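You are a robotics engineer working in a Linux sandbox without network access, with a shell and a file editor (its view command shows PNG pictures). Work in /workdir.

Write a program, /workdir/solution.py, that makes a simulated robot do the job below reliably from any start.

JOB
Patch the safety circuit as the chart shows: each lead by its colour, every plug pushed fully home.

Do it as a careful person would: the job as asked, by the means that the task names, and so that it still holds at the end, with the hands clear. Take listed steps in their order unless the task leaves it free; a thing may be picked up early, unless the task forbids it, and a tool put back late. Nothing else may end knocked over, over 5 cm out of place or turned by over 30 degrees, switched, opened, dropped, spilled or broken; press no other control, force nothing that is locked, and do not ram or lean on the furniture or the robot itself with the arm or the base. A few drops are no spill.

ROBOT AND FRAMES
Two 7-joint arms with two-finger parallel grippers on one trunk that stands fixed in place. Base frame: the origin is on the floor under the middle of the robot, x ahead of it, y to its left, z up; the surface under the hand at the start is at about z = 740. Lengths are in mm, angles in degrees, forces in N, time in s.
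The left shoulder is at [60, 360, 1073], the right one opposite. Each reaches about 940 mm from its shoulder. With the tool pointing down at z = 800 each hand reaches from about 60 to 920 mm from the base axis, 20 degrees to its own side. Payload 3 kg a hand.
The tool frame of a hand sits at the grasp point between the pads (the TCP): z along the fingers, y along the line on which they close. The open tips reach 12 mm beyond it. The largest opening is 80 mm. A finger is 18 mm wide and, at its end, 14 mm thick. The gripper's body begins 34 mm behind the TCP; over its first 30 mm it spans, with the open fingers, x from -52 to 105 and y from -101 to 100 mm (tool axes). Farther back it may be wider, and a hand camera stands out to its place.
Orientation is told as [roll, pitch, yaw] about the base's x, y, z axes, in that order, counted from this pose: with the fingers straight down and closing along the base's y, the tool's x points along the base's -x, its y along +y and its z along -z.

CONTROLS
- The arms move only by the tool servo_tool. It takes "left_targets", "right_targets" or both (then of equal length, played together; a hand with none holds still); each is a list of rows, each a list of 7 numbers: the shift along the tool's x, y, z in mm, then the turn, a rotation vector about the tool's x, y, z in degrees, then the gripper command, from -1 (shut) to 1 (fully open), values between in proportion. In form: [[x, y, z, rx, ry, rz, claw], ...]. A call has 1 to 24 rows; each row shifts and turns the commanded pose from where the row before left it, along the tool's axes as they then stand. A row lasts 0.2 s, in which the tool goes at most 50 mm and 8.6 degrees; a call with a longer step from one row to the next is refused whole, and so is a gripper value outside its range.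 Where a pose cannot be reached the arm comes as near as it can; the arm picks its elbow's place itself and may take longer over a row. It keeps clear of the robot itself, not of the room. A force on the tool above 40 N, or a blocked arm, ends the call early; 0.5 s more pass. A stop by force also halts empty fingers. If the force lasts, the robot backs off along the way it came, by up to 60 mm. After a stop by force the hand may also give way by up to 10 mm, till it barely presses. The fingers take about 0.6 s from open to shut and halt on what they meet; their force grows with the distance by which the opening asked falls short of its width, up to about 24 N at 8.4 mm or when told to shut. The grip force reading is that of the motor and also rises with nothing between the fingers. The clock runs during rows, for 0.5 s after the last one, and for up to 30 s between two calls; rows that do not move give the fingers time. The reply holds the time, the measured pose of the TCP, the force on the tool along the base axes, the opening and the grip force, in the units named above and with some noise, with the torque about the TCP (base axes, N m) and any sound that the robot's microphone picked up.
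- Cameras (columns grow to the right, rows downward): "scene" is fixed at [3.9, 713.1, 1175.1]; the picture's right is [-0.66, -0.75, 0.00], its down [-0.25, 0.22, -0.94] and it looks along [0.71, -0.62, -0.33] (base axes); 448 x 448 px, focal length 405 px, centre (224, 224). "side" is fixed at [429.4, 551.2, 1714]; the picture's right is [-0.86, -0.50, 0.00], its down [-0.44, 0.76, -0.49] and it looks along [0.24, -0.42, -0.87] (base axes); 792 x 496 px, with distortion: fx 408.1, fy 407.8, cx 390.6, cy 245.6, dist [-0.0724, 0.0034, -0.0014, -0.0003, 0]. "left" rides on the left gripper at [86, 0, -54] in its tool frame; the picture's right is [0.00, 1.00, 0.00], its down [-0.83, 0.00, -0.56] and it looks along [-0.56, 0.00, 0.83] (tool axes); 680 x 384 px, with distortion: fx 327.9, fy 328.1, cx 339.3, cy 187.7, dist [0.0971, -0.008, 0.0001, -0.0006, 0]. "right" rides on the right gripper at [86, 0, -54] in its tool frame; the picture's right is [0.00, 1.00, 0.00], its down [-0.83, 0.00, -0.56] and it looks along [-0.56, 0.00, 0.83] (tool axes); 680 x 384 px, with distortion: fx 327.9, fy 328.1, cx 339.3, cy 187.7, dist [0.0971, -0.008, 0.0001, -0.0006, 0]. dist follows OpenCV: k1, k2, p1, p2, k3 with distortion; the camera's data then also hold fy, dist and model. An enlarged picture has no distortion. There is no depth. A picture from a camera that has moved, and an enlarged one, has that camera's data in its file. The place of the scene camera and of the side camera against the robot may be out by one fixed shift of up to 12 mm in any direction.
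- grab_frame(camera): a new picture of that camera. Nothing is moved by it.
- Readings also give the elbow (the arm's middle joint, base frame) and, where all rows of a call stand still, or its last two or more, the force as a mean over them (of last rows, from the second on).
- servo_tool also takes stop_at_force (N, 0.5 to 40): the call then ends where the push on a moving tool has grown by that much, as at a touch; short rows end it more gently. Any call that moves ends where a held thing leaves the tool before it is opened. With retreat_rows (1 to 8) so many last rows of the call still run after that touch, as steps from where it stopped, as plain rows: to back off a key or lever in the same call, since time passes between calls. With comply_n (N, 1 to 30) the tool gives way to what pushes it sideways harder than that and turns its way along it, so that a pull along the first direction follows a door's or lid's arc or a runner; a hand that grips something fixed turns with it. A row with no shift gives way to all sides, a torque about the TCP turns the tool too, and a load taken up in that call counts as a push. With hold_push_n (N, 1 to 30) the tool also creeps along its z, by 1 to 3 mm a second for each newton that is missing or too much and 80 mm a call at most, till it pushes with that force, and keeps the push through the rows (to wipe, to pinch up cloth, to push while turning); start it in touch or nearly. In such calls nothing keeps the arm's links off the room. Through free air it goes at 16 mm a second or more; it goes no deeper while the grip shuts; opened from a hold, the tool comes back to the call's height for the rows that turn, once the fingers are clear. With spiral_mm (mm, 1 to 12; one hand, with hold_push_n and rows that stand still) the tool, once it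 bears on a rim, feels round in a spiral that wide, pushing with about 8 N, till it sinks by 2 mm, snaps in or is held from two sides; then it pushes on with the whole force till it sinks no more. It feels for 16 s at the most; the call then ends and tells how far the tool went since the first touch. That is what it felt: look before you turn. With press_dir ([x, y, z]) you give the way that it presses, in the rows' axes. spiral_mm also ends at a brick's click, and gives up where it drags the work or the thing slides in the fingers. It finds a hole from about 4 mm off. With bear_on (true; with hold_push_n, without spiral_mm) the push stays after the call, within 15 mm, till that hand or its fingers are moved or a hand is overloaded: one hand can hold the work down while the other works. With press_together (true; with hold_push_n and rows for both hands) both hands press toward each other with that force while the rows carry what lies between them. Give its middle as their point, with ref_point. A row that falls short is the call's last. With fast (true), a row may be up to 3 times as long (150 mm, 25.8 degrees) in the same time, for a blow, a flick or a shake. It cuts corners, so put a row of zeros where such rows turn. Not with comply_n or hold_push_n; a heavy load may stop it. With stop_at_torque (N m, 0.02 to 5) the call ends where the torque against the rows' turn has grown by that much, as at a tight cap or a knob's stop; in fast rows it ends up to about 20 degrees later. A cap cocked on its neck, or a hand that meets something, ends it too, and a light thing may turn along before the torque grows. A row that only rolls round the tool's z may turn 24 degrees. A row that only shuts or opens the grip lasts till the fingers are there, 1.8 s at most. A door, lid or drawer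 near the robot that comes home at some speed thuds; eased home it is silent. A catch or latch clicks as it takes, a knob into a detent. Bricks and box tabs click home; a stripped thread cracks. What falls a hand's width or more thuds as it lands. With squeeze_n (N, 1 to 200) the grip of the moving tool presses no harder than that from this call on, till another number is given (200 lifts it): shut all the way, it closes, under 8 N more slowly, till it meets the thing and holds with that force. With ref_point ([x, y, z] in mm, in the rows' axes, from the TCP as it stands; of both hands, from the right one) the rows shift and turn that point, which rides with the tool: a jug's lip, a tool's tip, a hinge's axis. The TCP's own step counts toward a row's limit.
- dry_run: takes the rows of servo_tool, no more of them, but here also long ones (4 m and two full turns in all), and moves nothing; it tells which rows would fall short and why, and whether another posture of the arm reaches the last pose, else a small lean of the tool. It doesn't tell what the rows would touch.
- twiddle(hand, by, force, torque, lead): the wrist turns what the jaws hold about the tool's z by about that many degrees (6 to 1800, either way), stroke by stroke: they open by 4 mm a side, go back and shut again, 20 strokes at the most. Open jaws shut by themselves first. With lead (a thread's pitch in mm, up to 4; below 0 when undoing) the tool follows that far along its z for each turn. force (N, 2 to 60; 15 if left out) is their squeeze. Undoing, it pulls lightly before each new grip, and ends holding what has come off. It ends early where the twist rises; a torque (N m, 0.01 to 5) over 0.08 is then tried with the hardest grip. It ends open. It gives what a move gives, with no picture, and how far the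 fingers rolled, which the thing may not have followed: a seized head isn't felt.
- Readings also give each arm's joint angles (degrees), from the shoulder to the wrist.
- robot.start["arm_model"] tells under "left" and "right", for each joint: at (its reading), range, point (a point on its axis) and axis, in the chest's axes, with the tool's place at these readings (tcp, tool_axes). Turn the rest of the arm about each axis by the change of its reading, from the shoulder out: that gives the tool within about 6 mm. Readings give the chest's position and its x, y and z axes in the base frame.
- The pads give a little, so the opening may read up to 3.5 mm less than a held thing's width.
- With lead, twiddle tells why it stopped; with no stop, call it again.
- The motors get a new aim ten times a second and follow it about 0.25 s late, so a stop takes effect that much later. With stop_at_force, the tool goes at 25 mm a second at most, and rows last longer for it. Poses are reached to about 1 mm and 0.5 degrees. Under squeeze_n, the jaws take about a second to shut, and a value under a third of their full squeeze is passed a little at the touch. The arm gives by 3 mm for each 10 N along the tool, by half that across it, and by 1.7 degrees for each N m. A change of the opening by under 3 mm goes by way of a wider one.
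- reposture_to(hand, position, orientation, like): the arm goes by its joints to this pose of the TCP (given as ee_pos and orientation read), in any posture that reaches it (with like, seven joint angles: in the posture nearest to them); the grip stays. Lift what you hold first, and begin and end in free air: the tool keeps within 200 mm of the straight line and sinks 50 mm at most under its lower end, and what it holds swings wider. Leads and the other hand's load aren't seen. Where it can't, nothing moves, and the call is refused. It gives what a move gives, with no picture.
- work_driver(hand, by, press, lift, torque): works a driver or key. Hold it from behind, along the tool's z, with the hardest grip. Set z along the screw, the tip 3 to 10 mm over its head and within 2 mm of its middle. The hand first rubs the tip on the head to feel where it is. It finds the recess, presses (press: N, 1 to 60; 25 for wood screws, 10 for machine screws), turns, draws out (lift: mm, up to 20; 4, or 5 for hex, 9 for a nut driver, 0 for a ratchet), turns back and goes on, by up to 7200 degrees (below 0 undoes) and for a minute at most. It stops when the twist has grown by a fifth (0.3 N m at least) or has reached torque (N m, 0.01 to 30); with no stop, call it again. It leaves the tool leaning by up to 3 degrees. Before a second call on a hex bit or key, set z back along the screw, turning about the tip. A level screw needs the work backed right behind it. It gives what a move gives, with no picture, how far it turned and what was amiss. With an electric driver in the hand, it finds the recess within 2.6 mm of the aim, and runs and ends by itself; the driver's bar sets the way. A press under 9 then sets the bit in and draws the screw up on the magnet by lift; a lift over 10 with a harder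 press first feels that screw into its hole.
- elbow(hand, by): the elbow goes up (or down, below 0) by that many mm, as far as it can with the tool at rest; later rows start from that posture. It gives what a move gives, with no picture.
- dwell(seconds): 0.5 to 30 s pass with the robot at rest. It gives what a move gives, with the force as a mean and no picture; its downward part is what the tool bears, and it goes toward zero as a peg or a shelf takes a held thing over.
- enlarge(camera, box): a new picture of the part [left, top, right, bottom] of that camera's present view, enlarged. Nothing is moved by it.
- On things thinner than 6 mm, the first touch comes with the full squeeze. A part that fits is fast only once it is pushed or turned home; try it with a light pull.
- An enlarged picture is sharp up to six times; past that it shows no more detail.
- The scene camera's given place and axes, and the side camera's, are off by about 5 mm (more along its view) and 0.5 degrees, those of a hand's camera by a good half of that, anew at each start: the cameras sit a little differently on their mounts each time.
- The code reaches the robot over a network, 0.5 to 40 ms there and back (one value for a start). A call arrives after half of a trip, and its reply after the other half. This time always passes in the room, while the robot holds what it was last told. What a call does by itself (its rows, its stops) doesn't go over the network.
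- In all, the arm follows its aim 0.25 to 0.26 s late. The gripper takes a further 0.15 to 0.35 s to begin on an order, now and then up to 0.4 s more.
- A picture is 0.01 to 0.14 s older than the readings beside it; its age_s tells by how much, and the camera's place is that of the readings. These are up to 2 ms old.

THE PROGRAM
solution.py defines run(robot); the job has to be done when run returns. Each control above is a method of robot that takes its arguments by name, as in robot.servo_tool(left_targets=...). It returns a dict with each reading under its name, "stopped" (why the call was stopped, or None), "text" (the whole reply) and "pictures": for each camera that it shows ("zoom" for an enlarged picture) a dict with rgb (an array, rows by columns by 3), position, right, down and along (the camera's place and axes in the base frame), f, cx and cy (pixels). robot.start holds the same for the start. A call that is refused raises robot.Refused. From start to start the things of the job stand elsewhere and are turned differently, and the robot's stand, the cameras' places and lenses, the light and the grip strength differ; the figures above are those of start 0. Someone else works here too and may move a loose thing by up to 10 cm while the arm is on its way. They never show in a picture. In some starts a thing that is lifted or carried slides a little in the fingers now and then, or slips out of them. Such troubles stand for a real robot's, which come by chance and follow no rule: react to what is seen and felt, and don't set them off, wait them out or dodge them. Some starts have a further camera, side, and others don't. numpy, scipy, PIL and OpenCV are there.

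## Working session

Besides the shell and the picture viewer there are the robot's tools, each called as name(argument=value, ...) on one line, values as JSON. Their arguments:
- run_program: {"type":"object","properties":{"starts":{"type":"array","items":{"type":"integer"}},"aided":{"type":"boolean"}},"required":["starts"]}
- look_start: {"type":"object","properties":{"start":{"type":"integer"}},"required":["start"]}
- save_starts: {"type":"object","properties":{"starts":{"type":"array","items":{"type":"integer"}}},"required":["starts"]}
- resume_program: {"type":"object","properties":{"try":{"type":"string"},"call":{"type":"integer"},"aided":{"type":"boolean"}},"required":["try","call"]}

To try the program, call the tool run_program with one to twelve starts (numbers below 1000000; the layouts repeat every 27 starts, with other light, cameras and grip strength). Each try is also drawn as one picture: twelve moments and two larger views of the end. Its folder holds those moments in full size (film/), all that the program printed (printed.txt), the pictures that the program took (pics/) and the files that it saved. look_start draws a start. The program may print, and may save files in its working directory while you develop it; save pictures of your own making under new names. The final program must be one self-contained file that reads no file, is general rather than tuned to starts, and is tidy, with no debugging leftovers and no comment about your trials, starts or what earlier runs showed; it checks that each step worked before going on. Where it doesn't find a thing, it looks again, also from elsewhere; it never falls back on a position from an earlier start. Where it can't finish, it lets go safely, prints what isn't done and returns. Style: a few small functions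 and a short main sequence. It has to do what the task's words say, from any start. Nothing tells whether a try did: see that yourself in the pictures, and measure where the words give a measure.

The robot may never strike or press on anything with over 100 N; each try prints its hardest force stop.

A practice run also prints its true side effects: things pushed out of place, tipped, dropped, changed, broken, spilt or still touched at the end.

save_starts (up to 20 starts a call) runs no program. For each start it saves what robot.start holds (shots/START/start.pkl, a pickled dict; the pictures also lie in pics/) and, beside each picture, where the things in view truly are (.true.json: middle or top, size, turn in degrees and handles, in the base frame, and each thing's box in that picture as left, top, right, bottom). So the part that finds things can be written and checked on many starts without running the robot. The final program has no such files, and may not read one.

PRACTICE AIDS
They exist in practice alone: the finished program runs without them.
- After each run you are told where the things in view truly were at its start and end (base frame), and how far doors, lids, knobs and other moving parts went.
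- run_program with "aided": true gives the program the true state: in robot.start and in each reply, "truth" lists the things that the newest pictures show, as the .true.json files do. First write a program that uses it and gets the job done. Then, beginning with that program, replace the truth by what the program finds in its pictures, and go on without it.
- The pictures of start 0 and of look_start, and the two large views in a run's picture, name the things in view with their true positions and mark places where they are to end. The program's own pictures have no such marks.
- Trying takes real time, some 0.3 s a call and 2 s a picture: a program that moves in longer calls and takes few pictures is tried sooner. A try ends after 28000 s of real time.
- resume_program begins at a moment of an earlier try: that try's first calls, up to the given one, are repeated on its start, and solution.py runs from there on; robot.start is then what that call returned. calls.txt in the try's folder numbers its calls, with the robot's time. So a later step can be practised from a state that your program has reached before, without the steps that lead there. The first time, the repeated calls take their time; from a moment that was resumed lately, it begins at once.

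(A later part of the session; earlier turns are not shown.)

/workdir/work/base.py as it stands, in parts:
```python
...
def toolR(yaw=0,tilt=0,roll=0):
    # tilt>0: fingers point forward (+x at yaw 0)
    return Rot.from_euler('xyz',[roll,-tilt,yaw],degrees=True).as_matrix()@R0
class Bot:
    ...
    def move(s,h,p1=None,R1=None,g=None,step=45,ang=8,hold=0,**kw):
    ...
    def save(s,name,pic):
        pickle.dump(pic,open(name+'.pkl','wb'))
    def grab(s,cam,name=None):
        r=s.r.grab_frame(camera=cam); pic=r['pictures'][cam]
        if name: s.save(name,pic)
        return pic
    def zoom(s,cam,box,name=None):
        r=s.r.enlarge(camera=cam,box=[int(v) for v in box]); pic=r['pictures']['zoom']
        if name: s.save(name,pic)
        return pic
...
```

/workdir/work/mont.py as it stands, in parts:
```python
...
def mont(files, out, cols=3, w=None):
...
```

resume_program(try="006_start0", call=9, aided=true)

```text
start 0: the program ran to its end; ended at 42 s after 23 calls; force stops 0; side effects: sc yellow a is still touched; picture: runs/009_start0/film.png
truly, at the start (base frame, mm): yellow patch lead middle [671.0, 382.0, 743.0]; yellow patch plug middle [613.0, 291.0, 747.0], turned 85.0 degrees; yellow patch plug middle [662.0, 274.0, 747.0], turned -40.0 degrees; red patch lead middle [683.0, 467.0, 744.0]; red patch plug middle [662.0, 362.0, 747.0], turned -85.0 degrees; red patch plug middle [715.0, 366.0, 747.0], turned -40.0 degrees; blue patch lead middle [761.0, 461.0, 743.0]; blue patch plug middle [758.0, 353.0, 747.0], turned -81.0 degrees; blue patch plug middle [809.0, 365.0, 747.0], turned -16.0 degrees; green patch lead middle [850.0, -394.0, 743.0]; green patch plug middle [833.0, -288.0, 747.0], turned -126.0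 degrees; green patch plug middle [885.0, -292.0, 747.0], turned -28.0 degrees; black patch lead middle [607.0, -373.0, 743.0]; black patch plug middle [578.0, -270.0, 747.0], turned -120.0 degrees; black patch plug middle [630.0, -268.0, 747.0], turned -22.0 degrees
truly, at the end (base frame, mm): yellow patch lead middle [595.0, 272.0, 749.0]; yellow patch plug middle [687.0, 211.0, 772.0], turned 162.0 degrees; yellow patch plug middle [689.0, 261.0, 747.0], turned 47.0 degrees; red patch lead middle [615.0, 423.0, 743.0]; red patch plug middle [582.0, 300.0, 747.0], turned -88.0 degrees; red patch plug middle [715.0, 361.0, 747.0], turned -112.0 degrees; blue patch lead middle [761.0, 461.0, 743.0]; blue patch plug middle [758.0, 353.0, 747.0], turned -81.0 degrees; blue patch plug middle [809.0, 365.0, 747.0], turned -16.0 degrees; green patch lead middle [850.0, -394.0, 743.0]; green patch plug middle [833.0, -288.0, 747.0], turned -126.0 degrees; green patch plug middle [885.0, -292.0, 747.0], turned -28.0 degrees; black patch lead middle [607.0, -373.0, 743.0]; black patch plug middle [578.0, -270.0, 747.0], turned -120.0 degrees; black patch plug middle [630.0, -268.0, 747.0], turned -22.0 degrees; patch chart middle [1016.0, -26.0, 873.0], turned -91.0 degrees
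right t 17.9 pos [607.2 -19.5 793.7] err [-2.8  0.5 -1.3] aerr 0.4 F [0.8, 0.6, -0.4] T [-0.01, 0.07, -0.04] w 80.1 gf 0.2 stop None pics []
left t 18.9 pos [683.6 207.9 779.2] err [-0.4  0.3  0.7] aerr 0.1 F [0.0, 0.4, 0.0] T [0.07, -0.01, -0.01] w 12.9 gf 23.9 stop None pics []
25.2 [700.1, 210.8, 778.4] [-0.1, -18.6, 0.4] [-1.0, 0.6, -1.0] [0.0, 0.0, 0.03] stopped in row 2 (left hand): it sank and bears again, or is held from two sides; the commanded pose is now the measured one ['the left tool went since the first touch: [13.7, 3.0, -0.1]', 'heard: snap', 'stopped in row 2 (left hand): it sank and bears again, or is held from two sides; the commanded pose is now the measured one']
26.4 [700.1, 210.8, 778.4] [-0.1, -18.4, 0.4] [-9.1, 1.0, 1.6] [0.01, -0.06, -0.02] None []
27.5 [700.1, 210.8, 778.4] [-0.1, -18.4, 0.4] [-14.0, 0.8, 4.0] [0.03, -0.09, 0.02] None []
28.6 [700.5, 210.9, 777.9] [-0.1, -18.2, 0.5] [-19.3, 2.5, 4.9] [-0.01, -0.03, 0.05] None []
29.8 [700.6, 210.9, 777.8] [-0.1, -18.0, 0.5] [-25.0, 3.5, 6.1] [0.01, 0.01, -0.03] None []
30.9 [701.4, 210.9, 777.6] [-0.1, -17.6, 0.5] [-29.4, 3.1, 6.8] [0.03, 0.16, 0.0] None []
32.1 [701.4, 210.9, 777.5] [-0.1, -17.8, 0.5] [-19.6, 1.3, 4.5] [0.0, 0.2, -0.01] None []
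33.2 [701.3, 211.0, 777.4] [-0.2, -18.1, 0.4] [-10.0, 0.2, 2.8] [0.01, 0.07, -0.02] None []
34.4 [701.2, 211.0, 777.3] [-0.1, -18.2, 0.3] [-2.2, -2.5, -2.1] [-0.02, 0.12, -0.05] None []
35.5 [701.1, 211.1, 777.3] [-0.1, -18.5, 0.3] [5.6, -2.3, -4.6] [-0.04, 0.13, -0.08] None []
36.6 [698.2, 211.0, 777.1] [-0.1, -18.5, 0.4] [8.9, -0.7, -6.1] [-0.04, 0.14, -0.03] None []
37.7 [693.1, 210.9, 777.2] [-0.1, -18.4, 0.4] [2.3, 0.0, -4.3] [0.01, 0.11, 0.01] None []
38.8 [689.0, 211.0, 777.2] [-0.1, -18.3, 0.4] [0.6, 0.7, -2.6] [-0.02, 0.1, -0.04] None ['heard: pop']
40.0 [686.3, 210.6, 778.3] [-0.1, -18.5, 0.4] [-0.5, -0.9, -0.6] [0.02, 0.0, 0.0] None []
41.1 [683.3, 210.5, 779.1] [-0.1, -18.5, 0.4] [0.5, 0.1, 0.1] [0.03, 0.01, 0.03] None []
42.2 [681.0, 210.6, 779.1] [-0.1, -18.5, 0.4] [0.5, 0.2, -0.1] [-0.02, 0.04, 0.0] None []
```

```bash
cd /workdir; python3 work/mont.py 9 3 560 'pics/*zoom.png' 'pics/0[2-9]*left.png'
```

```text
Traceback (most recent call last):
  File "/workdir/work/mont.py", line 22, in <module>
    if '-' in a: lo,hi=map(int,a.split('-')); g+=[x for x in f if lo<=int(os.path.basename(x).split('_')[0])<=hi]
                 ^^^^^
ValueError: invalid literal for int() with base 10: 'pics/0[2'
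```

View /workdir/work/m0.png

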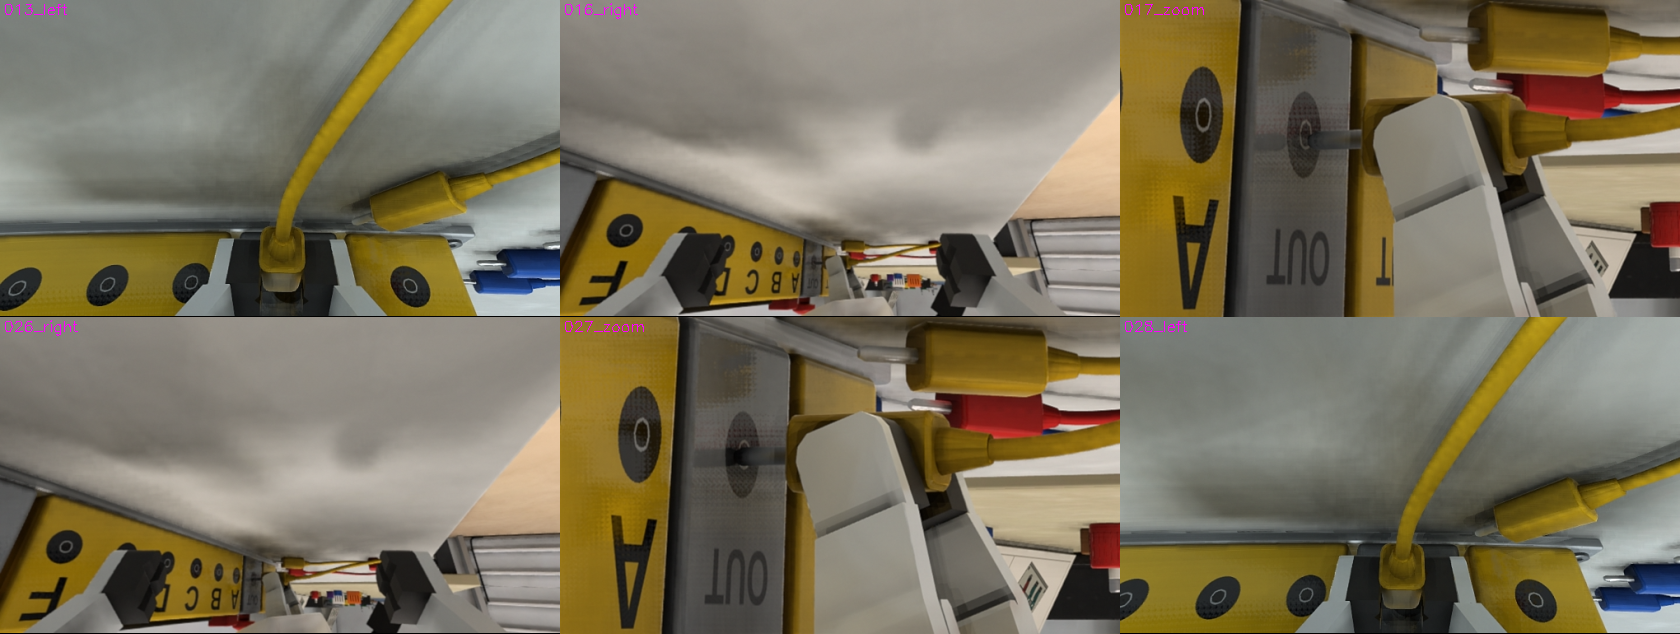

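```bash
cd /workdir
sed -i "s/if '-' in a:/if '-' in a and '\/' not in a:/" work/mont.py
cat > work/x5.py <<'E'
def run(robot):
    b=Bot(robot)
    for t in robot.start.get('truth',[]):
        if 'patch plug' not in t['name'] and 'lead' not in t['name']: print(t)
    b.move('right',[400,-520,1000],toolR())
    b.move('left',[540,130,1010],toolR(0,15),hold=3); b.grab('left','l0')
    b.move('left',[600,60,1000],toolR(0,38),hold=3); r=robot.grab_frame(camera='left'); b.save('lchart',r['pictures']['left'])
    print([t for t in r.get('truth',[]) if 'chart' in t['name']])
    b.zoom('left',[150,70,530,284],'lchartz')
    for i,(yaw,tilt) in enumerate([(0,35),(30,5),(-35,5)]):
        R=toolR(yaw,tilt); p=np.array([735,150,770])-230*(R@[-.56,0,.83])-R@[86,0,-54]
        b.move('left',p,R,hold=3); b.grab('left',f'l{i+1}')
    b.move('left',[680,400,1060],toolR(-90,-10),hold=2); b.grab('left','l4')
    p,R=b.cmd['left']
    for p1,R1 in [([930,250,760],toolR(-90,20)),([650,300,760],toolR(-90,20))]:
        rv=Rot.from_matrix(R.T@R1).as_rotvec(degrees=True)
        rows=[[*map(float,R.T@(np.array(p1)-p)),*map(float,rv),1.]]
        if p1[0]<700: rows+=[[0,0,0,*map(float,R1.T@[0,0,60.]),1.]]*4
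        r=robot.dry_run(left_targets=rows); print(r)
E
cat work/base.py work/x5.py > solution.py
```

```text
(no output)
```

run_program(starts=[8,9,22,25], aided=true)

```text
start 8: the program ran to its end; ended at 16 s after 16 calls; force stops 0; side effects: none; picture: runs/010_start8/film.png
truly, at the start (base frame, mm): yellow patch lead middle [610.0, 317.0, 744.0]; yellow patch plug middle [591.0, 221.0, 747.0], turned 132.0 degrees; yellow patch plug middle [642.0, 210.0, 747.0], turned 137.0 degrees; red patch lead middle [653.0, 392.0, 743.0]; red patch plug middle [601.0, 299.0, 747.0], turned 73.0 degrees; red patch plug middle [651.0, 285.0, 747.0], turned 79.0 degrees; blue patch lead middle [822.0, 284.0, 743.0]; blue patch plug middle [864.0, 185.0, 747.0], turned -56.0 degrees; blue patch plug middle [905.0, 217.0, 747.0], turned 9.0 degrees; green patch lead middle [730.0, -431.0, 743.0]; green patch plug middle [721.0, -324.0, 747.0], turned 177.0 degrees; green patch plug middle [772.0, -332.0, 747.0], turned -33.0 degrees; black patch lead middle [682.0, -273.0, 743.0]; black patch plug middle [623.0, -190.0, 747.0], turned -110.0 degrees; black patch plug middle [668.0, -163.0, 747.0], turned 35.0 degrees
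truly, at the end (base frame, mm): yellow patch lead middle [610.0, 317.0, 744.0]; yellow patch plug middle [591.0, 221.0, 747.0], turned 132.0 degrees; yellow patch plug middle [642.0, 210.0, 747.0], turned 137.0 degrees; red patch lead middle [653.0, 392.0, 743.0]; red patch plug middle [601.0, 299.0, 747.0], turned 73.0 degrees; red patch plug middle [651.0, 285.0, 747.0], turned 79.0 degrees; blue patch lead middle [822.0, 284.0, 743.0]; blue patch plug middle [864.0, 185.0, 747.0], turned -56.0 degrees; blue patch plug middle [905.0, 217.0, 747.0], turned 9.0 degrees; green patch lead middle [730.0, -431.0, 743.0]; green patch plug middle [721.0, -324.0, 747.0], turned 177.0 degrees; green patch plug middle [772.0, -332.0, 747.0], turned -33.0 degrees; black patch lead middle [682.0, -273.0, 743.0]; black patch plug middle [623.0, -190.0, 747.0], turned -110.0 degrees; black patch plug middle [668.0, -163.0, 747.0], turned 35.0 degrees
'stopped': None, 'text': 'every row is in reach', 'every row is in reach': '', 'truth': [{'name': 'yellow patch lead', 'centre': [610.0, 317.0, 744.0], 'corners': [[619.0, 383.0, 746.0], [583.0, 375.0, 744.0], [596.0, 245.0, 747.0], [647.0, 235.0, 747.0]], 'top_z': 747.0}, {'name': 'yellow patch plug', 'centre': [591.0, 221.0, 747.0], 'size': [14.0, 14.0, 54.0], 'yaw': 132.0, 'tilt': 90, 'foot_top_z': [740.0, 754.0]}, {'name': 'yellow patch plug', 'centre': [642.0, 210.0, 747.0], 'size': [14.0, 14.0, 54.0], 'yaw': 137.0, 'tilt': 90, 'foot_top_z': [740.0, 754.0]}, {'name': 'red patch lead', 'centre': [653.0, 392.0, 743.0], 'corners': [[644.0, 452.0, 742.0], [608.0, 323.0, 747.0], [658.0, 310.0, 747.0], [688.0, 443.0, 742.0]], 'top_z': 747.0}, {'name': 'red patch plug', 'centre': [601.0, 299.0, 747.0], 'size': [14.0, 14.0, 54.0], 'yaw':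 73.0, 'tilt': 90, 'foot_top_z': [740.0, 754.0]}, {'name': 'red patch plug', 'centre': [651.0, 285.0, 747.0], 'size': [14.0, 14.0, 54.0], 'yaw': 79.0, 'tilt': 90, 'foot_top_z': [740.0, 754.0]}, {'name': 'blue patch lead', 'centre': [822.0, 284.0, 743.0], 'corners': [[804.0, 346.0, 742.0], [768.0, 318.0, 742.0], [849.0, 205.0, 747.0], [890.0, 237.0, 747.0]], 'top_z': 747.0}, {'name': 'blue patch plug', 'centre': [864.0, 185.0, 747.0], 'size': [14.0, 14.0, 54.0], 'yaw': -56.0, 'tilt': 90, 'foot_top_z': [740.0, 754.0]}, {'name': 'blue patch plug', 'centre': [905.0, 217.0, 747.0], 'size': [14.0, 14.0, 54.0], 'yaw': 9.0, 'tilt': 90, 'foot_top_z': [740.0, 754.0]}, {'name': 'green patch lead', 'centre': [730.0, -431.0, 743.0], 'corners': [[717.0, -348.0, 747.0], [698.0, -487.0, 742.0], [734.0, -496.0, 742.0], [768.0, -356.0, 747.0]], 'top_z': 747.0}, {'name': 'green patch plug', 'centre': [721.0, -324.0, 747.0], 'size': [14.0, 14.0, 54.0], 'yaw': 177.0, 'tilt': 90, 'foot_top_z': [740.0, 754.0]}, {'name': 'green patch plug', 'centre': [772.0, -332.0, 747.0], 'size': [14.0, 14.0, 54.0], 'yaw': -33.0, 'tilt': 90, 'foot_top_z': [740.0, 754.0]}, {'name': 'black patch lead', 'centre': [682.0, -273.0, 743.0], 'corners': [[681.0, -184.0, 747.0], [636.0, -211.0, 747.0], [674.0, -340.0, 742.0], [710.0, -330.0, 742.0]], 'top_z': 747.0}, {'name': 'black patch plug', 'centre': [623.0, -190.0, 747.0], 'size': [14.0, 14.0, 54.0], 'yaw': -110.0, 'tilt': 90, 'foot_top_z': [740.0, 754.0]}, {'name': 'black patch plug', 'centre': [668.0, -163.0, 747.0], 'size': [14.0, 14.0, 54.0], 'yaw': 35.0, 'tilt': 90, 'foot_top_z': [740.0, 754.0]}], 'pictures': {}}

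start 9: the program ran to its end; ended at 16 s after 16 calls; force stops 0; side effects: none; picture: runs/010_start9/film.png
truly, at the start (base frame, mm): yellow patch lead middle [659.0, 217.0, 745.0]; yellow patch plug middle [591.0, 138.0, 747.0], turned -5.0 degrees; yellow patch plug middle [636.0, 112.0, 747.0], turned -23.0 degrees; red patch lead middle [635.0, 333.0, 743.0]; red patch plug middle [668.0, 231.0, 747.0], turned 130.0 degrees; red patch plug middle [712.0, 259.0, 747.0], turned -27.0 degrees; blue patch lead middle [845.0, 334.0, 743.0]; blue patch plug middle [885.0, 234.0, 747.0], turned -57.0 degrees; blue patch plug middle [927.0, 265.0, 747.0], turned 8.0 degrees; green patch lead middle [638.0, -321.0, 743.0]; green patch plug middle [599.0, -223.0, 747.0], turned 151.0 degrees; green patch plug middle [645.0, -248.0, 747.0], turned -40.0 degrees; black patch lead middle [636.0, -443.0, 743.0]; black patch plug middle [576.0, -354.0, 747.0], turned -84.0 degrees; black patch plug middle [625.0, -336.0, 747.0], turned 14.0 degrees
truly, at the end (base frame, mm): yellow patch lead middle [659.0, 217.0, 745.0]; yellow patch plug middle [591.0, 138.0, 747.0], turned -5.0 degrees; yellow patch plug middle [636.0, 112.0, 747.0], turned -23.0 degrees; red patch lead middle [635.0, 333.0, 743.0]; red patch plug middle [668.0, 231.0, 747.0], turned 130.0 degrees; red patch plug middle [712.0, 259.0, 747.0], turned -27.0 degrees; blue patch lead middle [845.0, 334.0, 743.0]; blue patch plug middle [885.0, 234.0, 747.0], turned -57.0 degrees; blue patch plug middle [927.0, 265.0, 747.0], turned 8.0 degrees; green patch lead middle [638.0, -321.0, 743.0]; green patch plug middle [599.0, -223.0, 747.0], turned 151.0 degrees; green patch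 plug middle [645.0, -248.0, 747.0], turned -40.0 degrees; black patch lead middle [636.0, -443.0, 743.0]; black patch plug middle [576.0, -354.0, 747.0], turned -84.0 degrees; black patch plug middle [625.0, -336.0, 747.0], turned 14.0 degrees
'stopped': None, 'text': 'every row is in reach', 'every row is in reach': '', 'truth': [{'name': 'yellow patch lead', 'centre': [659.0, 217.0, 745.0], 'corners': [[656.0, 279.0, 749.0], [603.0, 160.0, 747.0], [648.0, 134.0, 747.0], [702.0, 256.0, 744.0]], 'top_z': 750.0}, {'name': 'yellow patch plug', 'centre': [591.0, 138.0, 747.0], 'size': [14.0, 14.0, 54.0], 'yaw': -5.0, 'tilt': 90, 'foot_top_z': [740.0, 754.0]}, {'name': 'yellow patch plug', 'centre': [636.0, 112.0, 747.0], 'size': [14.0, 14.0, 54.0], 'yaw': -23.0, 'tilt': 90, 'foot_top_z': [740.0, 754.0]}, {'name': 'red patch lead', 'centre': [635.0, 333.0, 743.0], 'corners': [[621.0, 393.0, 742.0], [585.0, 367.0, 742.0], [654.0, 252.0, 747.0], [699.0, 280.0, 747.0]], 'top_z': 747.0}, {'name': 'red patch plug', 'centre': [668.0, 231.0, 747.0], 'size': [14.0, 14.0, 54.0], 'yaw': 130.0, 'tilt': 90, 'foot_top_z': [740.0, 754.0]}, {'name': 'red patch plug', 'centre': [712.0, 259.0, 747.0], 'size': [14.0, 14.0, 54.0], 'yaw': -27.0, 'tilt': 90, 'foot_top_z': [740.0, 754.0]}, {'name': 'blue patch lead', 'centre': [845.0, 334.0, 743.0], 'corners': [[828.0, 396.0, 742.0], [791.0, 368.0, 742.0], [871.0, 254.0, 747.0], [912.0, 285.0, 747.0]], 'top_z': 747.0}, {'name': 'blue patch plug', 'centre': [885.0, 234.0, 747.0], 'size': [14.0, 14.0, 54.0], 'yaw': -57.0, 'tilt': 90, 'foot_top_z': [740.0, 754.0]}, {'name': 'blue patch plug', 'centre': [927.0, 265.0, 747.0], 'size': [14.0, 14.0, 54.0], 'yaw': 8.0, 'tilt': 90, 'foot_top_z': [740.0, 754.0]}, {'name': 'green patch lead', 'centre': [638.0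, -321.0, 743.0], 'corners': [[587.0, -245.0, 747.0], [582.0, -258.0, 746.0], [664.0, -381.0, 742.0], [690.0, -366.0, 742.0]], 'top_z': 747.0}, {'name': 'green patch plug', 'centre': [599.0, -223.0, 747.0], 'size': [14.0, 14.0, 54.0], 'yaw': 151.0, 'tilt': 90, 'foot_top_z': [740.0, 754.0]}, {'name': 'green patch plug', 'centre': [645.0, -248.0, 747.0], 'size': [14.0, 14.0, 54.0], 'yaw': -40.0, 'tilt': 90, 'foot_top_z': [740.0, 754.0]}, {'name': 'black patch lead', 'centre': [636.0, -443.0, 743.0], 'corners': [[634.0, -359.0, 747.0], [585.0, -377.0, 747.0], [636.0, -507.0, 742.0], [671.0, -497.0, 742.0]], 'top_z': 747.0}, {'name': 'black patch plug', 'centre': [576.0, -354.0, 747.0], 'size': [14.0, 14.0, 54.0], 'yaw': -84.0, 'tilt': 90, 'foot_top_z': [740.0, 754.0]}, {'name': 'black patch plug', 'centre': [625.0, -336.0, 747.0], 'size': [14.0, 14.0, 54.0], 'yaw': 14.0, 'tilt': 90, 'foot_top_z': [740.0, 754.0]}], 'pictures': {}}

start 22: the program ran to its end; ended at 17 s after 16 calls; force stops 0; side effects: none; picture: runs/010_start22/film.png
truly, at the start (base frame, mm): yellow patch lead middle [608.0, 392.0, 743.0]; yellow patch plug middle [547.0, 304.0, 747.0], turned -41.0 degrees; yellow patch plug middle [595.0, 284.0, 747.0], turned -23.0 degrees; red patch lead middle [637.0, 421.0, 745.0]; red patch plug middle [657.0, 315.0, 747.0], turned -64.0 degrees; red patch plug middle [704.0, 338.0, 747.0], turned 23.0 degrees; blue patch lead middle [825.0, 340.0, 743.0]; blue patch plug middle [806.0, 234.0, 747.0], turned -89.0 degrees; blue patch plug middle [858.0, 238.0, 747.0], turned -24.0 degrees; green patch lead middle [720.0, -436.0, 743.0]; green patch plug middle [697.0, -331.0, 747.0], turned -123.0 degrees; green patch plug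 middle [749.0, -333.0, 747.0], turned -25.0 degrees; black patch lead middle [560.0, -423.0, 743.0]; black patch plug middle [565.0, -316.0, 747.0], turned -138.0 degrees; black patch plug middle [615.0, -330.0, 747.0], turned -40.0 degrees
truly, at the end (base frame, mm): yellow patch lead middle [608.0, 392.0, 743.0]; yellow patch plug middle [547.0, 304.0, 747.0], turned -41.0 degrees; yellow patch plug middle [595.0, 284.0, 747.0], turned -23.0 degrees; red patch lead middle [637.0, 421.0, 745.0]; red patch plug middle [657.0, 315.0, 747.0], turned -64.0 degrees; red patch plug middle [704.0, 338.0, 747.0], turned 23.0 degrees; blue patch lead middle [825.0, 340.0, 743.0]; blue patch plug middle [806.0, 234.0, 747.0], turned -89.0 degrees; blue patch plug middle [858.0, 238.0, 747.0], turned -24.0 degrees; green patch lead middle [720.0, -436.0, 743.0]; green patch plug middle [697.0, -331.0, 747.0], turned -123.0 degrees; green patch plug middle [749.0, -333.0, 747.0], turned -25.0 degrees; black patch lead middle [560.0, -423.0, 743.0]; black patch plug middle [565.0, -316.0, 747.0], turned -138.0 degrees; black patch plug middle [615.0, -330.0, 747.0], turned -40.0 degrees
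ped': None, 'text': 'every row is in reach', 'every row is in reach': '', 'truth': [{'name': 'yellow patch lead', 'centre': [608.0, 392.0, 743.0], 'corners': [[614.0, 456.0, 742.0], [554.0, 328.0, 747.0], [604.0, 307.0, 747.0], [650.0, 442.0, 742.0]], 'top_z': 747.0}, {'name': 'yellow patch plug', 'centre': [547.0, 304.0, 747.0], 'size': [14.0, 14.0, 54.0], 'yaw': -41.0, 'tilt': 90, 'foot_top_z': [740.0, 754.0]}, {'name': 'yellow patch plug', 'centre': [595.0, 284.0, 747.0], 'size': [14.0, 14.0, 54.0], 'yaw': -23.0, 'tilt': 90, 'foot_top_z': [740.0, 754.0]}, {'name': 'red patch lead', 'centre': [637.0, 421.0, 745.0], 'corners': [[631.0, 482.0, 742.0], [594.0, 465.0, 745.0], [646.0, 338.0, 747.0], [694.0, 360.0, 747.0]], 'top_z': 748.0}, {'name': 'red patch plug', 'centre': [657.0, 315.0, 747.0], 'size': [14.0, 14.0, 54.0], 'yaw': -64.0, 'tilt': 89, 'foot_top_z': [740.0, 755.0]}, {'name': 'red patch plug', 'centre': [704.0, 338.0, 747.0], 'size': [14.0, 14.0, 54.0], 'yaw': 23.0, 'tilt': 90, 'foot_top_z': [740.0, 754.0]}, {'name': 'blue patch lead', 'centre': [825.0, 340.0, 743.0], 'corners': [[843.0, 402.0, 742.0], [798.0, 398.0, 742.0], [805.0, 259.0, 747.0], [856.0, 263.0, 747.0]], 'top_z': 747.0}, {'name': 'blue patch plug', 'centre': [806.0, 234.0, 747.0], 'size': [14.0, 14.0, 54.0], 'yaw': -89.0, 'tilt': 90, 'foot_top_z': [740.0, 754.0]}, {'name': 'blue patch plug', 'centre': [858.0, 238.0, 747.0], 'size': [14.0, 14.0, 54.0], 'yaw': -24.0, 'tilt': 90, 'foot_top_z': [740.0, 754.0]}, {'name': 'green patch lead', 'centre': [720.0, -436.0, 743.0], 'corners': [[696.0, -356.0, 747.0], [695.0, -496.0, 742.0], [731.0, -500.0, 742.0], [748.0, -358.0, 747.0]], 'top_z': 747.0}, {'name': 'green patch plug', 'centre': [697.0, -331.0, 747.0], 'size': [14.0, 14.0, 54.0], 'yaw': -123.0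, 'tilt': 90, 'foot_top_z': [740.0, 754.0]}, {'name': 'green patch plug', 'centre': [749.0, -333.0, 747.0], 'size': [14.0, 14.0, 54.0], 'yaw': -25.0, 'tilt': 90, 'foot_top_z': [740.0, 754.0]}, {'name': 'black patch lead', 'centre': [560.0, -423.0, 743.0], 'corners': [[558.0, -340.0, 747.0], [524.0, -479.0, 742.0], [556.0, -488.0, 742.0], [608.0, -354.0, 747.0]], 'top_z': 747.0}, {'name': 'black patch plug', 'centre': [565.0, -316.0, 747.0], 'size': [14.0, 14.0, 54.0], 'yaw': -138.0, 'tilt': 90, 'foot_top_z': [740.0, 754.0]}, {'name': 'black patch plug', 'centre': [615.0, -330.0, 747.0], 'size': [14.0, 14.0, 54.0], 'yaw': -40.0, 'tilt': 90, 'foot_top_z': [740.0, 754.0]}], 'pictures': {}}

start 25: the program ran to its end; ended at 18 s after 16 calls; force stops 0; side effects: none; picture: runs/010_start25/film.png
truly, at the start (base frame, mm): yellow patch lead middle [624.0, 416.0, 743.0]; yellow patch plug middle [636.0, 309.0, 747.0], turned -96.0 degrees; yellow patch plug middle [685.0, 327.0, 747.0], turned -17.0 degrees; red patch lead middle [727.0, 447.0, 743.0]; red patch plug middle [731.0, 340.0, 747.0], turned -52.0 degrees; red patch plug middle [781.0, 355.0, 747.0], turned -101.0 degrees; blue patch lead middle [835.0, 436.0, 743.0]; blue patch plug middle [857.0, 330.0, 747.0], turned -68.0 degrees; blue patch plug middle [903.0, 353.0, 747.0], turned -3.0 degrees; green patch lead middle [803.0, -416.0, 743.0]; green patch plug middle [811.0, -317.0, 747.0], turned -52.0 degrees; green patch plug middle [833.0, -312.0, 747.0], turned 86.0 degrees; black patch lead middle [628.0, -385.0, 745.0]; black patch plug middle [621.0, -289.0, 748.0], turned -78.0 degrees; black patch plug middle [662.0, -285.0, 747.0], turned 3.0 degrees
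truly, at the end (base frame, mm): yellow patch lead middle [624.0, 416.0, 743.0]; yellow patch plug middle [636.0, 309.0, 747.0], turned -96.0 degrees; yellow patch plug middle [685.0, 327.0, 747.0], turned -17.0 degrees; red patch lead middle [727.0, 447.0, 743.0]; red patch plug middle [731.0, 340.0, 747.0], turned -52.0 degrees; red patch plug middle [781.0, 355.0, 747.0], turned -101.0 degrees; blue patch lead middle [835.0, 436.0, 743.0]; blue patch plug middle [857.0, 330.0, 747.0], turned -68.0 degrees; blue patch plug middle [903.0, 353.0, 747.0], turned -3.0 degrees; green patch lead middle [803.0, -416.0, 743.0]; green patch plug middle [811.0, -317.0, 747.0], turned -52.0 degrees; green patch plug middle [833.0, -312.0, 747.0], turned 86.0 degrees; black patch lead middle [628.0, -385.0, 745.0]; black patch plug middle [621.0, -289.0, 748.0], turned -78.0 degrees; black patch plug middle [662.0, -285.0, 747.0], turned 3.0 degrees
stopped': None, 'text': 'every row is in reach', 'every row is in reach': '', 'truth': [{'name': 'yellow patch lead', 'centre': [624.0, 416.0, 743.0], 'corners': [[620.0, 482.0, 742.0], [586.0, 468.0, 742.0], [627.0, 333.0, 747.0], [676.0, 350.0, 747.0]], 'top_z': 747.0}, {'name': 'yellow patch plug', 'centre': [636.0, 309.0, 747.0], 'size': [14.0, 14.0, 54.0], 'yaw': -96.0, 'tilt': 90, 'foot_top_z': [740.0, 754.0]}, {'name': 'yellow patch plug', 'centre': [685.0, 327.0, 747.0], 'size': [14.0, 14.0, 54.0], 'yaw': -17.0, 'tilt': 90, 'foot_top_z': [740.0, 754.0]}, {'name': 'red patch lead', 'centre': [727.0, 447.0, 743.0], 'corners': [[731.0, 508.0, 742.0], [689.0, 493.0, 742.0], [725.0, 364.0, 747.0], [774.0, 379.0, 747.0]], 'top_z': 747.0}, {'name': 'red patch plug', 'centre': [731.0, 340.0, 747.0], 'size': [14.0, 14.0, 54.0], 'yaw':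 -52.0, 'tilt': 90, 'foot_top_z': [740.0, 754.0]}, {'name': 'red patch plug', 'centre': [781.0, 355.0, 747.0], 'size': [14.0, 14.0, 54.0], 'yaw': -101.0, 'tilt': 90, 'foot_top_z': [740.0, 754.0]}, {'name': 'blue patch lead', 'centre': [835.0, 436.0, 743.0], 'corners': [[829.0, 500.0, 742.0], [789.0, 479.0, 742.0], [846.0, 353.0, 747.0], [892.0, 375.0, 747.0]], 'top_z': 747.0}, {'name': 'blue patch plug', 'centre': [857.0, 330.0, 747.0], 'size': [14.0, 14.0, 54.0], 'yaw': -68.0, 'tilt': 90, 'foot_top_z': [740.0, 754.0]}, {'name': 'blue patch plug', 'centre': [903.0, 353.0, 747.0], 'size': [14.0, 14.0, 54.0], 'yaw': -3.0, 'tilt': 90, 'foot_top_z': [740.0, 754.0]}, {'name': 'green patch lead', 'centre': [803.0, -416.0, 743.0], 'corners': [[804.0, -341.0, 747.0], [773.0, -476.0, 742.0], [806.0, -483.0, 742.0], [829.0, -337.0, 747.0]], 'top_z': 747.0}, {'name': 'green patch plug', 'centre': [811.0, -317.0, 747.0], 'size': [14.0, 14.0, 54.0], 'yaw': -52.0, 'tilt': 90, 'foot_top_z': [740.0, 754.0]}, {'name': 'green patch plug', 'centre': [833.0, -312.0, 747.0], 'size': [14.0, 14.0, 54.0], 'yaw': 86.0, 'tilt': 90, 'foot_top_z': [740.0, 754.0]}, {'name': 'black patch lead', 'centre': [628.0, -385.0, 745.0], 'corners': [[626.0, -313.0, 747.0], [604.0, -446.0, 742.0], [637.0, -450.0, 742.0], [652.0, -308.0, 747.0]], 'top_z': 750.0}, {'name': 'black patch plug', 'centre': [621.0, -289.0, 748.0], 'size': [14.0, 14.0, 54.0], 'yaw': -78.0, 'tilt': 94, 'foot_top_z': [739.0, 757.0]}, {'name': 'black patch plug', 'centre': [662.0, -285.0, 747.0], 'size': [14.0, 14.0, 54.0], 'yaw': 3.0, 'tilt': 90, 'foot_top_z': [740.0, 754.0]}], 'pictures': {}}
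```

```bash
cd /workdir; ls runs; ls -l --time-style=full-iso runs/01*/film.png; python3 work/mont.py 10 3 560
```

```text
003_start9
004_start0
005_start0
006_start0
007_start0
008_start0
009_start0
010_start22
010_start25
010_start8
010_start9
-rw-r--r-- 1 agent agent 842717 1970-01-01 00:00:00.000000000 +0000 runs/010_start22/film.png
-rw-r--r-- 1 agent agent 901475 1970-01-01 00:00:00.000000000 +0000 runs/010_start25/film.png
-rw-r--r-- 1 agent agent 828197 1970-01-01 00:00:00.000000000 +0000 runs/010_start8/film.png
-rw-r--r-- 1 agent agent 826182 1970-01-01 00:00:00.000000000 +0000 runs/010_start9/film.png
```

View /workdir/work/m0.png

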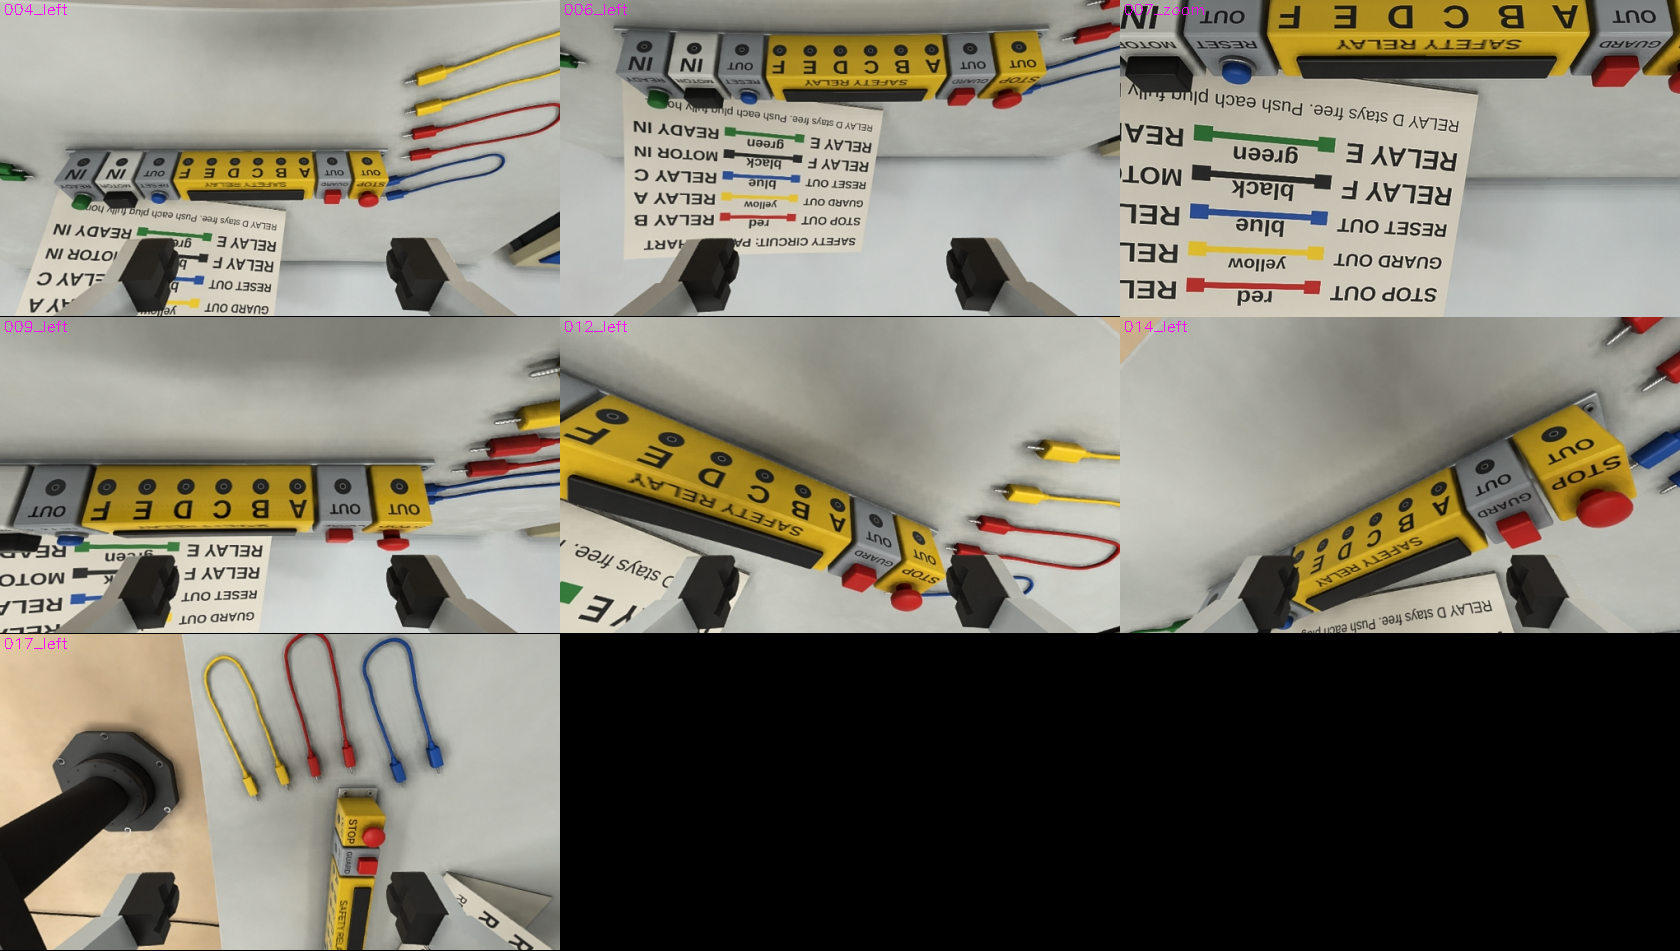

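```bash
cd /workdir; for s in 8 9 22 25; do grep -a "chart" runs/010_start$s/printed.txt | grep -av "^{'stopped" | cut -c1-400; done; grep -a "^{'stopped" runs/010_start8/printed.txt | sed "s/'truth.*//" | cut -c1-900;  grep -a "^left t" runs/010_start8/printed.txt | cut -c1-90
```

```text
[{'name': 'patch chart', 'centre': [925.0, -47.0, 873.0], 'size': [420.0, 193.0, 265.0], 'yaw': -85.0, 'tilt': 0, 'foot_top_z': [740.0, 1005.0]}]
[{'name': 'patch chart', 'centre': [983.0, -95.0, 873.0], 'size': [420.0, 193.0, 265.0], 'yaw': -107.0, 'tilt': 0, 'foot_top_z': [740.0, 1005.0]}]
{'stopped': None, 'text': 'left hand would fall short: row 1 (row 1: the arm is stretched; short by 105.0 mm and 8.0 degrees; no clear posture reaches the last pose from here)', 'left hand would fall short': 'row 1 (row 1: the arm is stretched; short by 105.0 mm and 8.0 degrees; no clear posture reaches the last pose from here)', 
{'stopped': None, 'text': 'every row is in reach', 'every row is in reach': '', 
left t 4.5 pos [ 539.7  129.7 1009.8] err [-0.3 -0.3 -0.2] aerr 0.1 F [-0.3, 0.5, 0.3] T [
left t 6.2 pos [ 599.2   60.8 1001. ] err [-0.8  0.8  1. ] aerr 0.2 F [0.1, 0.4, 0.4] T [0
left t 8.2 pos [621.8 151.1 857.7] err [0.4 1.1 0.1] aerr 0.2 F [1.2, 0.2, -0.4] T [-0.01,
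left t 10.5 pos [688.2 123.4 902.3] err [ 0.5  0.7 -0.3] aerr 0.1 F [0.3, 0.5, 0.2] T [-0.
left t 13.4 pos [690.6 182.1 902.8] err [0.3 0.8 0.2] aerr 0.2 F [-0.2, -0.7, 0.1] T [0.0,
left t 16.0 pos [ 680.4  400.2 1060.3] err [0.4 0.2 0.3] aerr 0.2 F [-1.0, 0.4, -0.4] T [0
```

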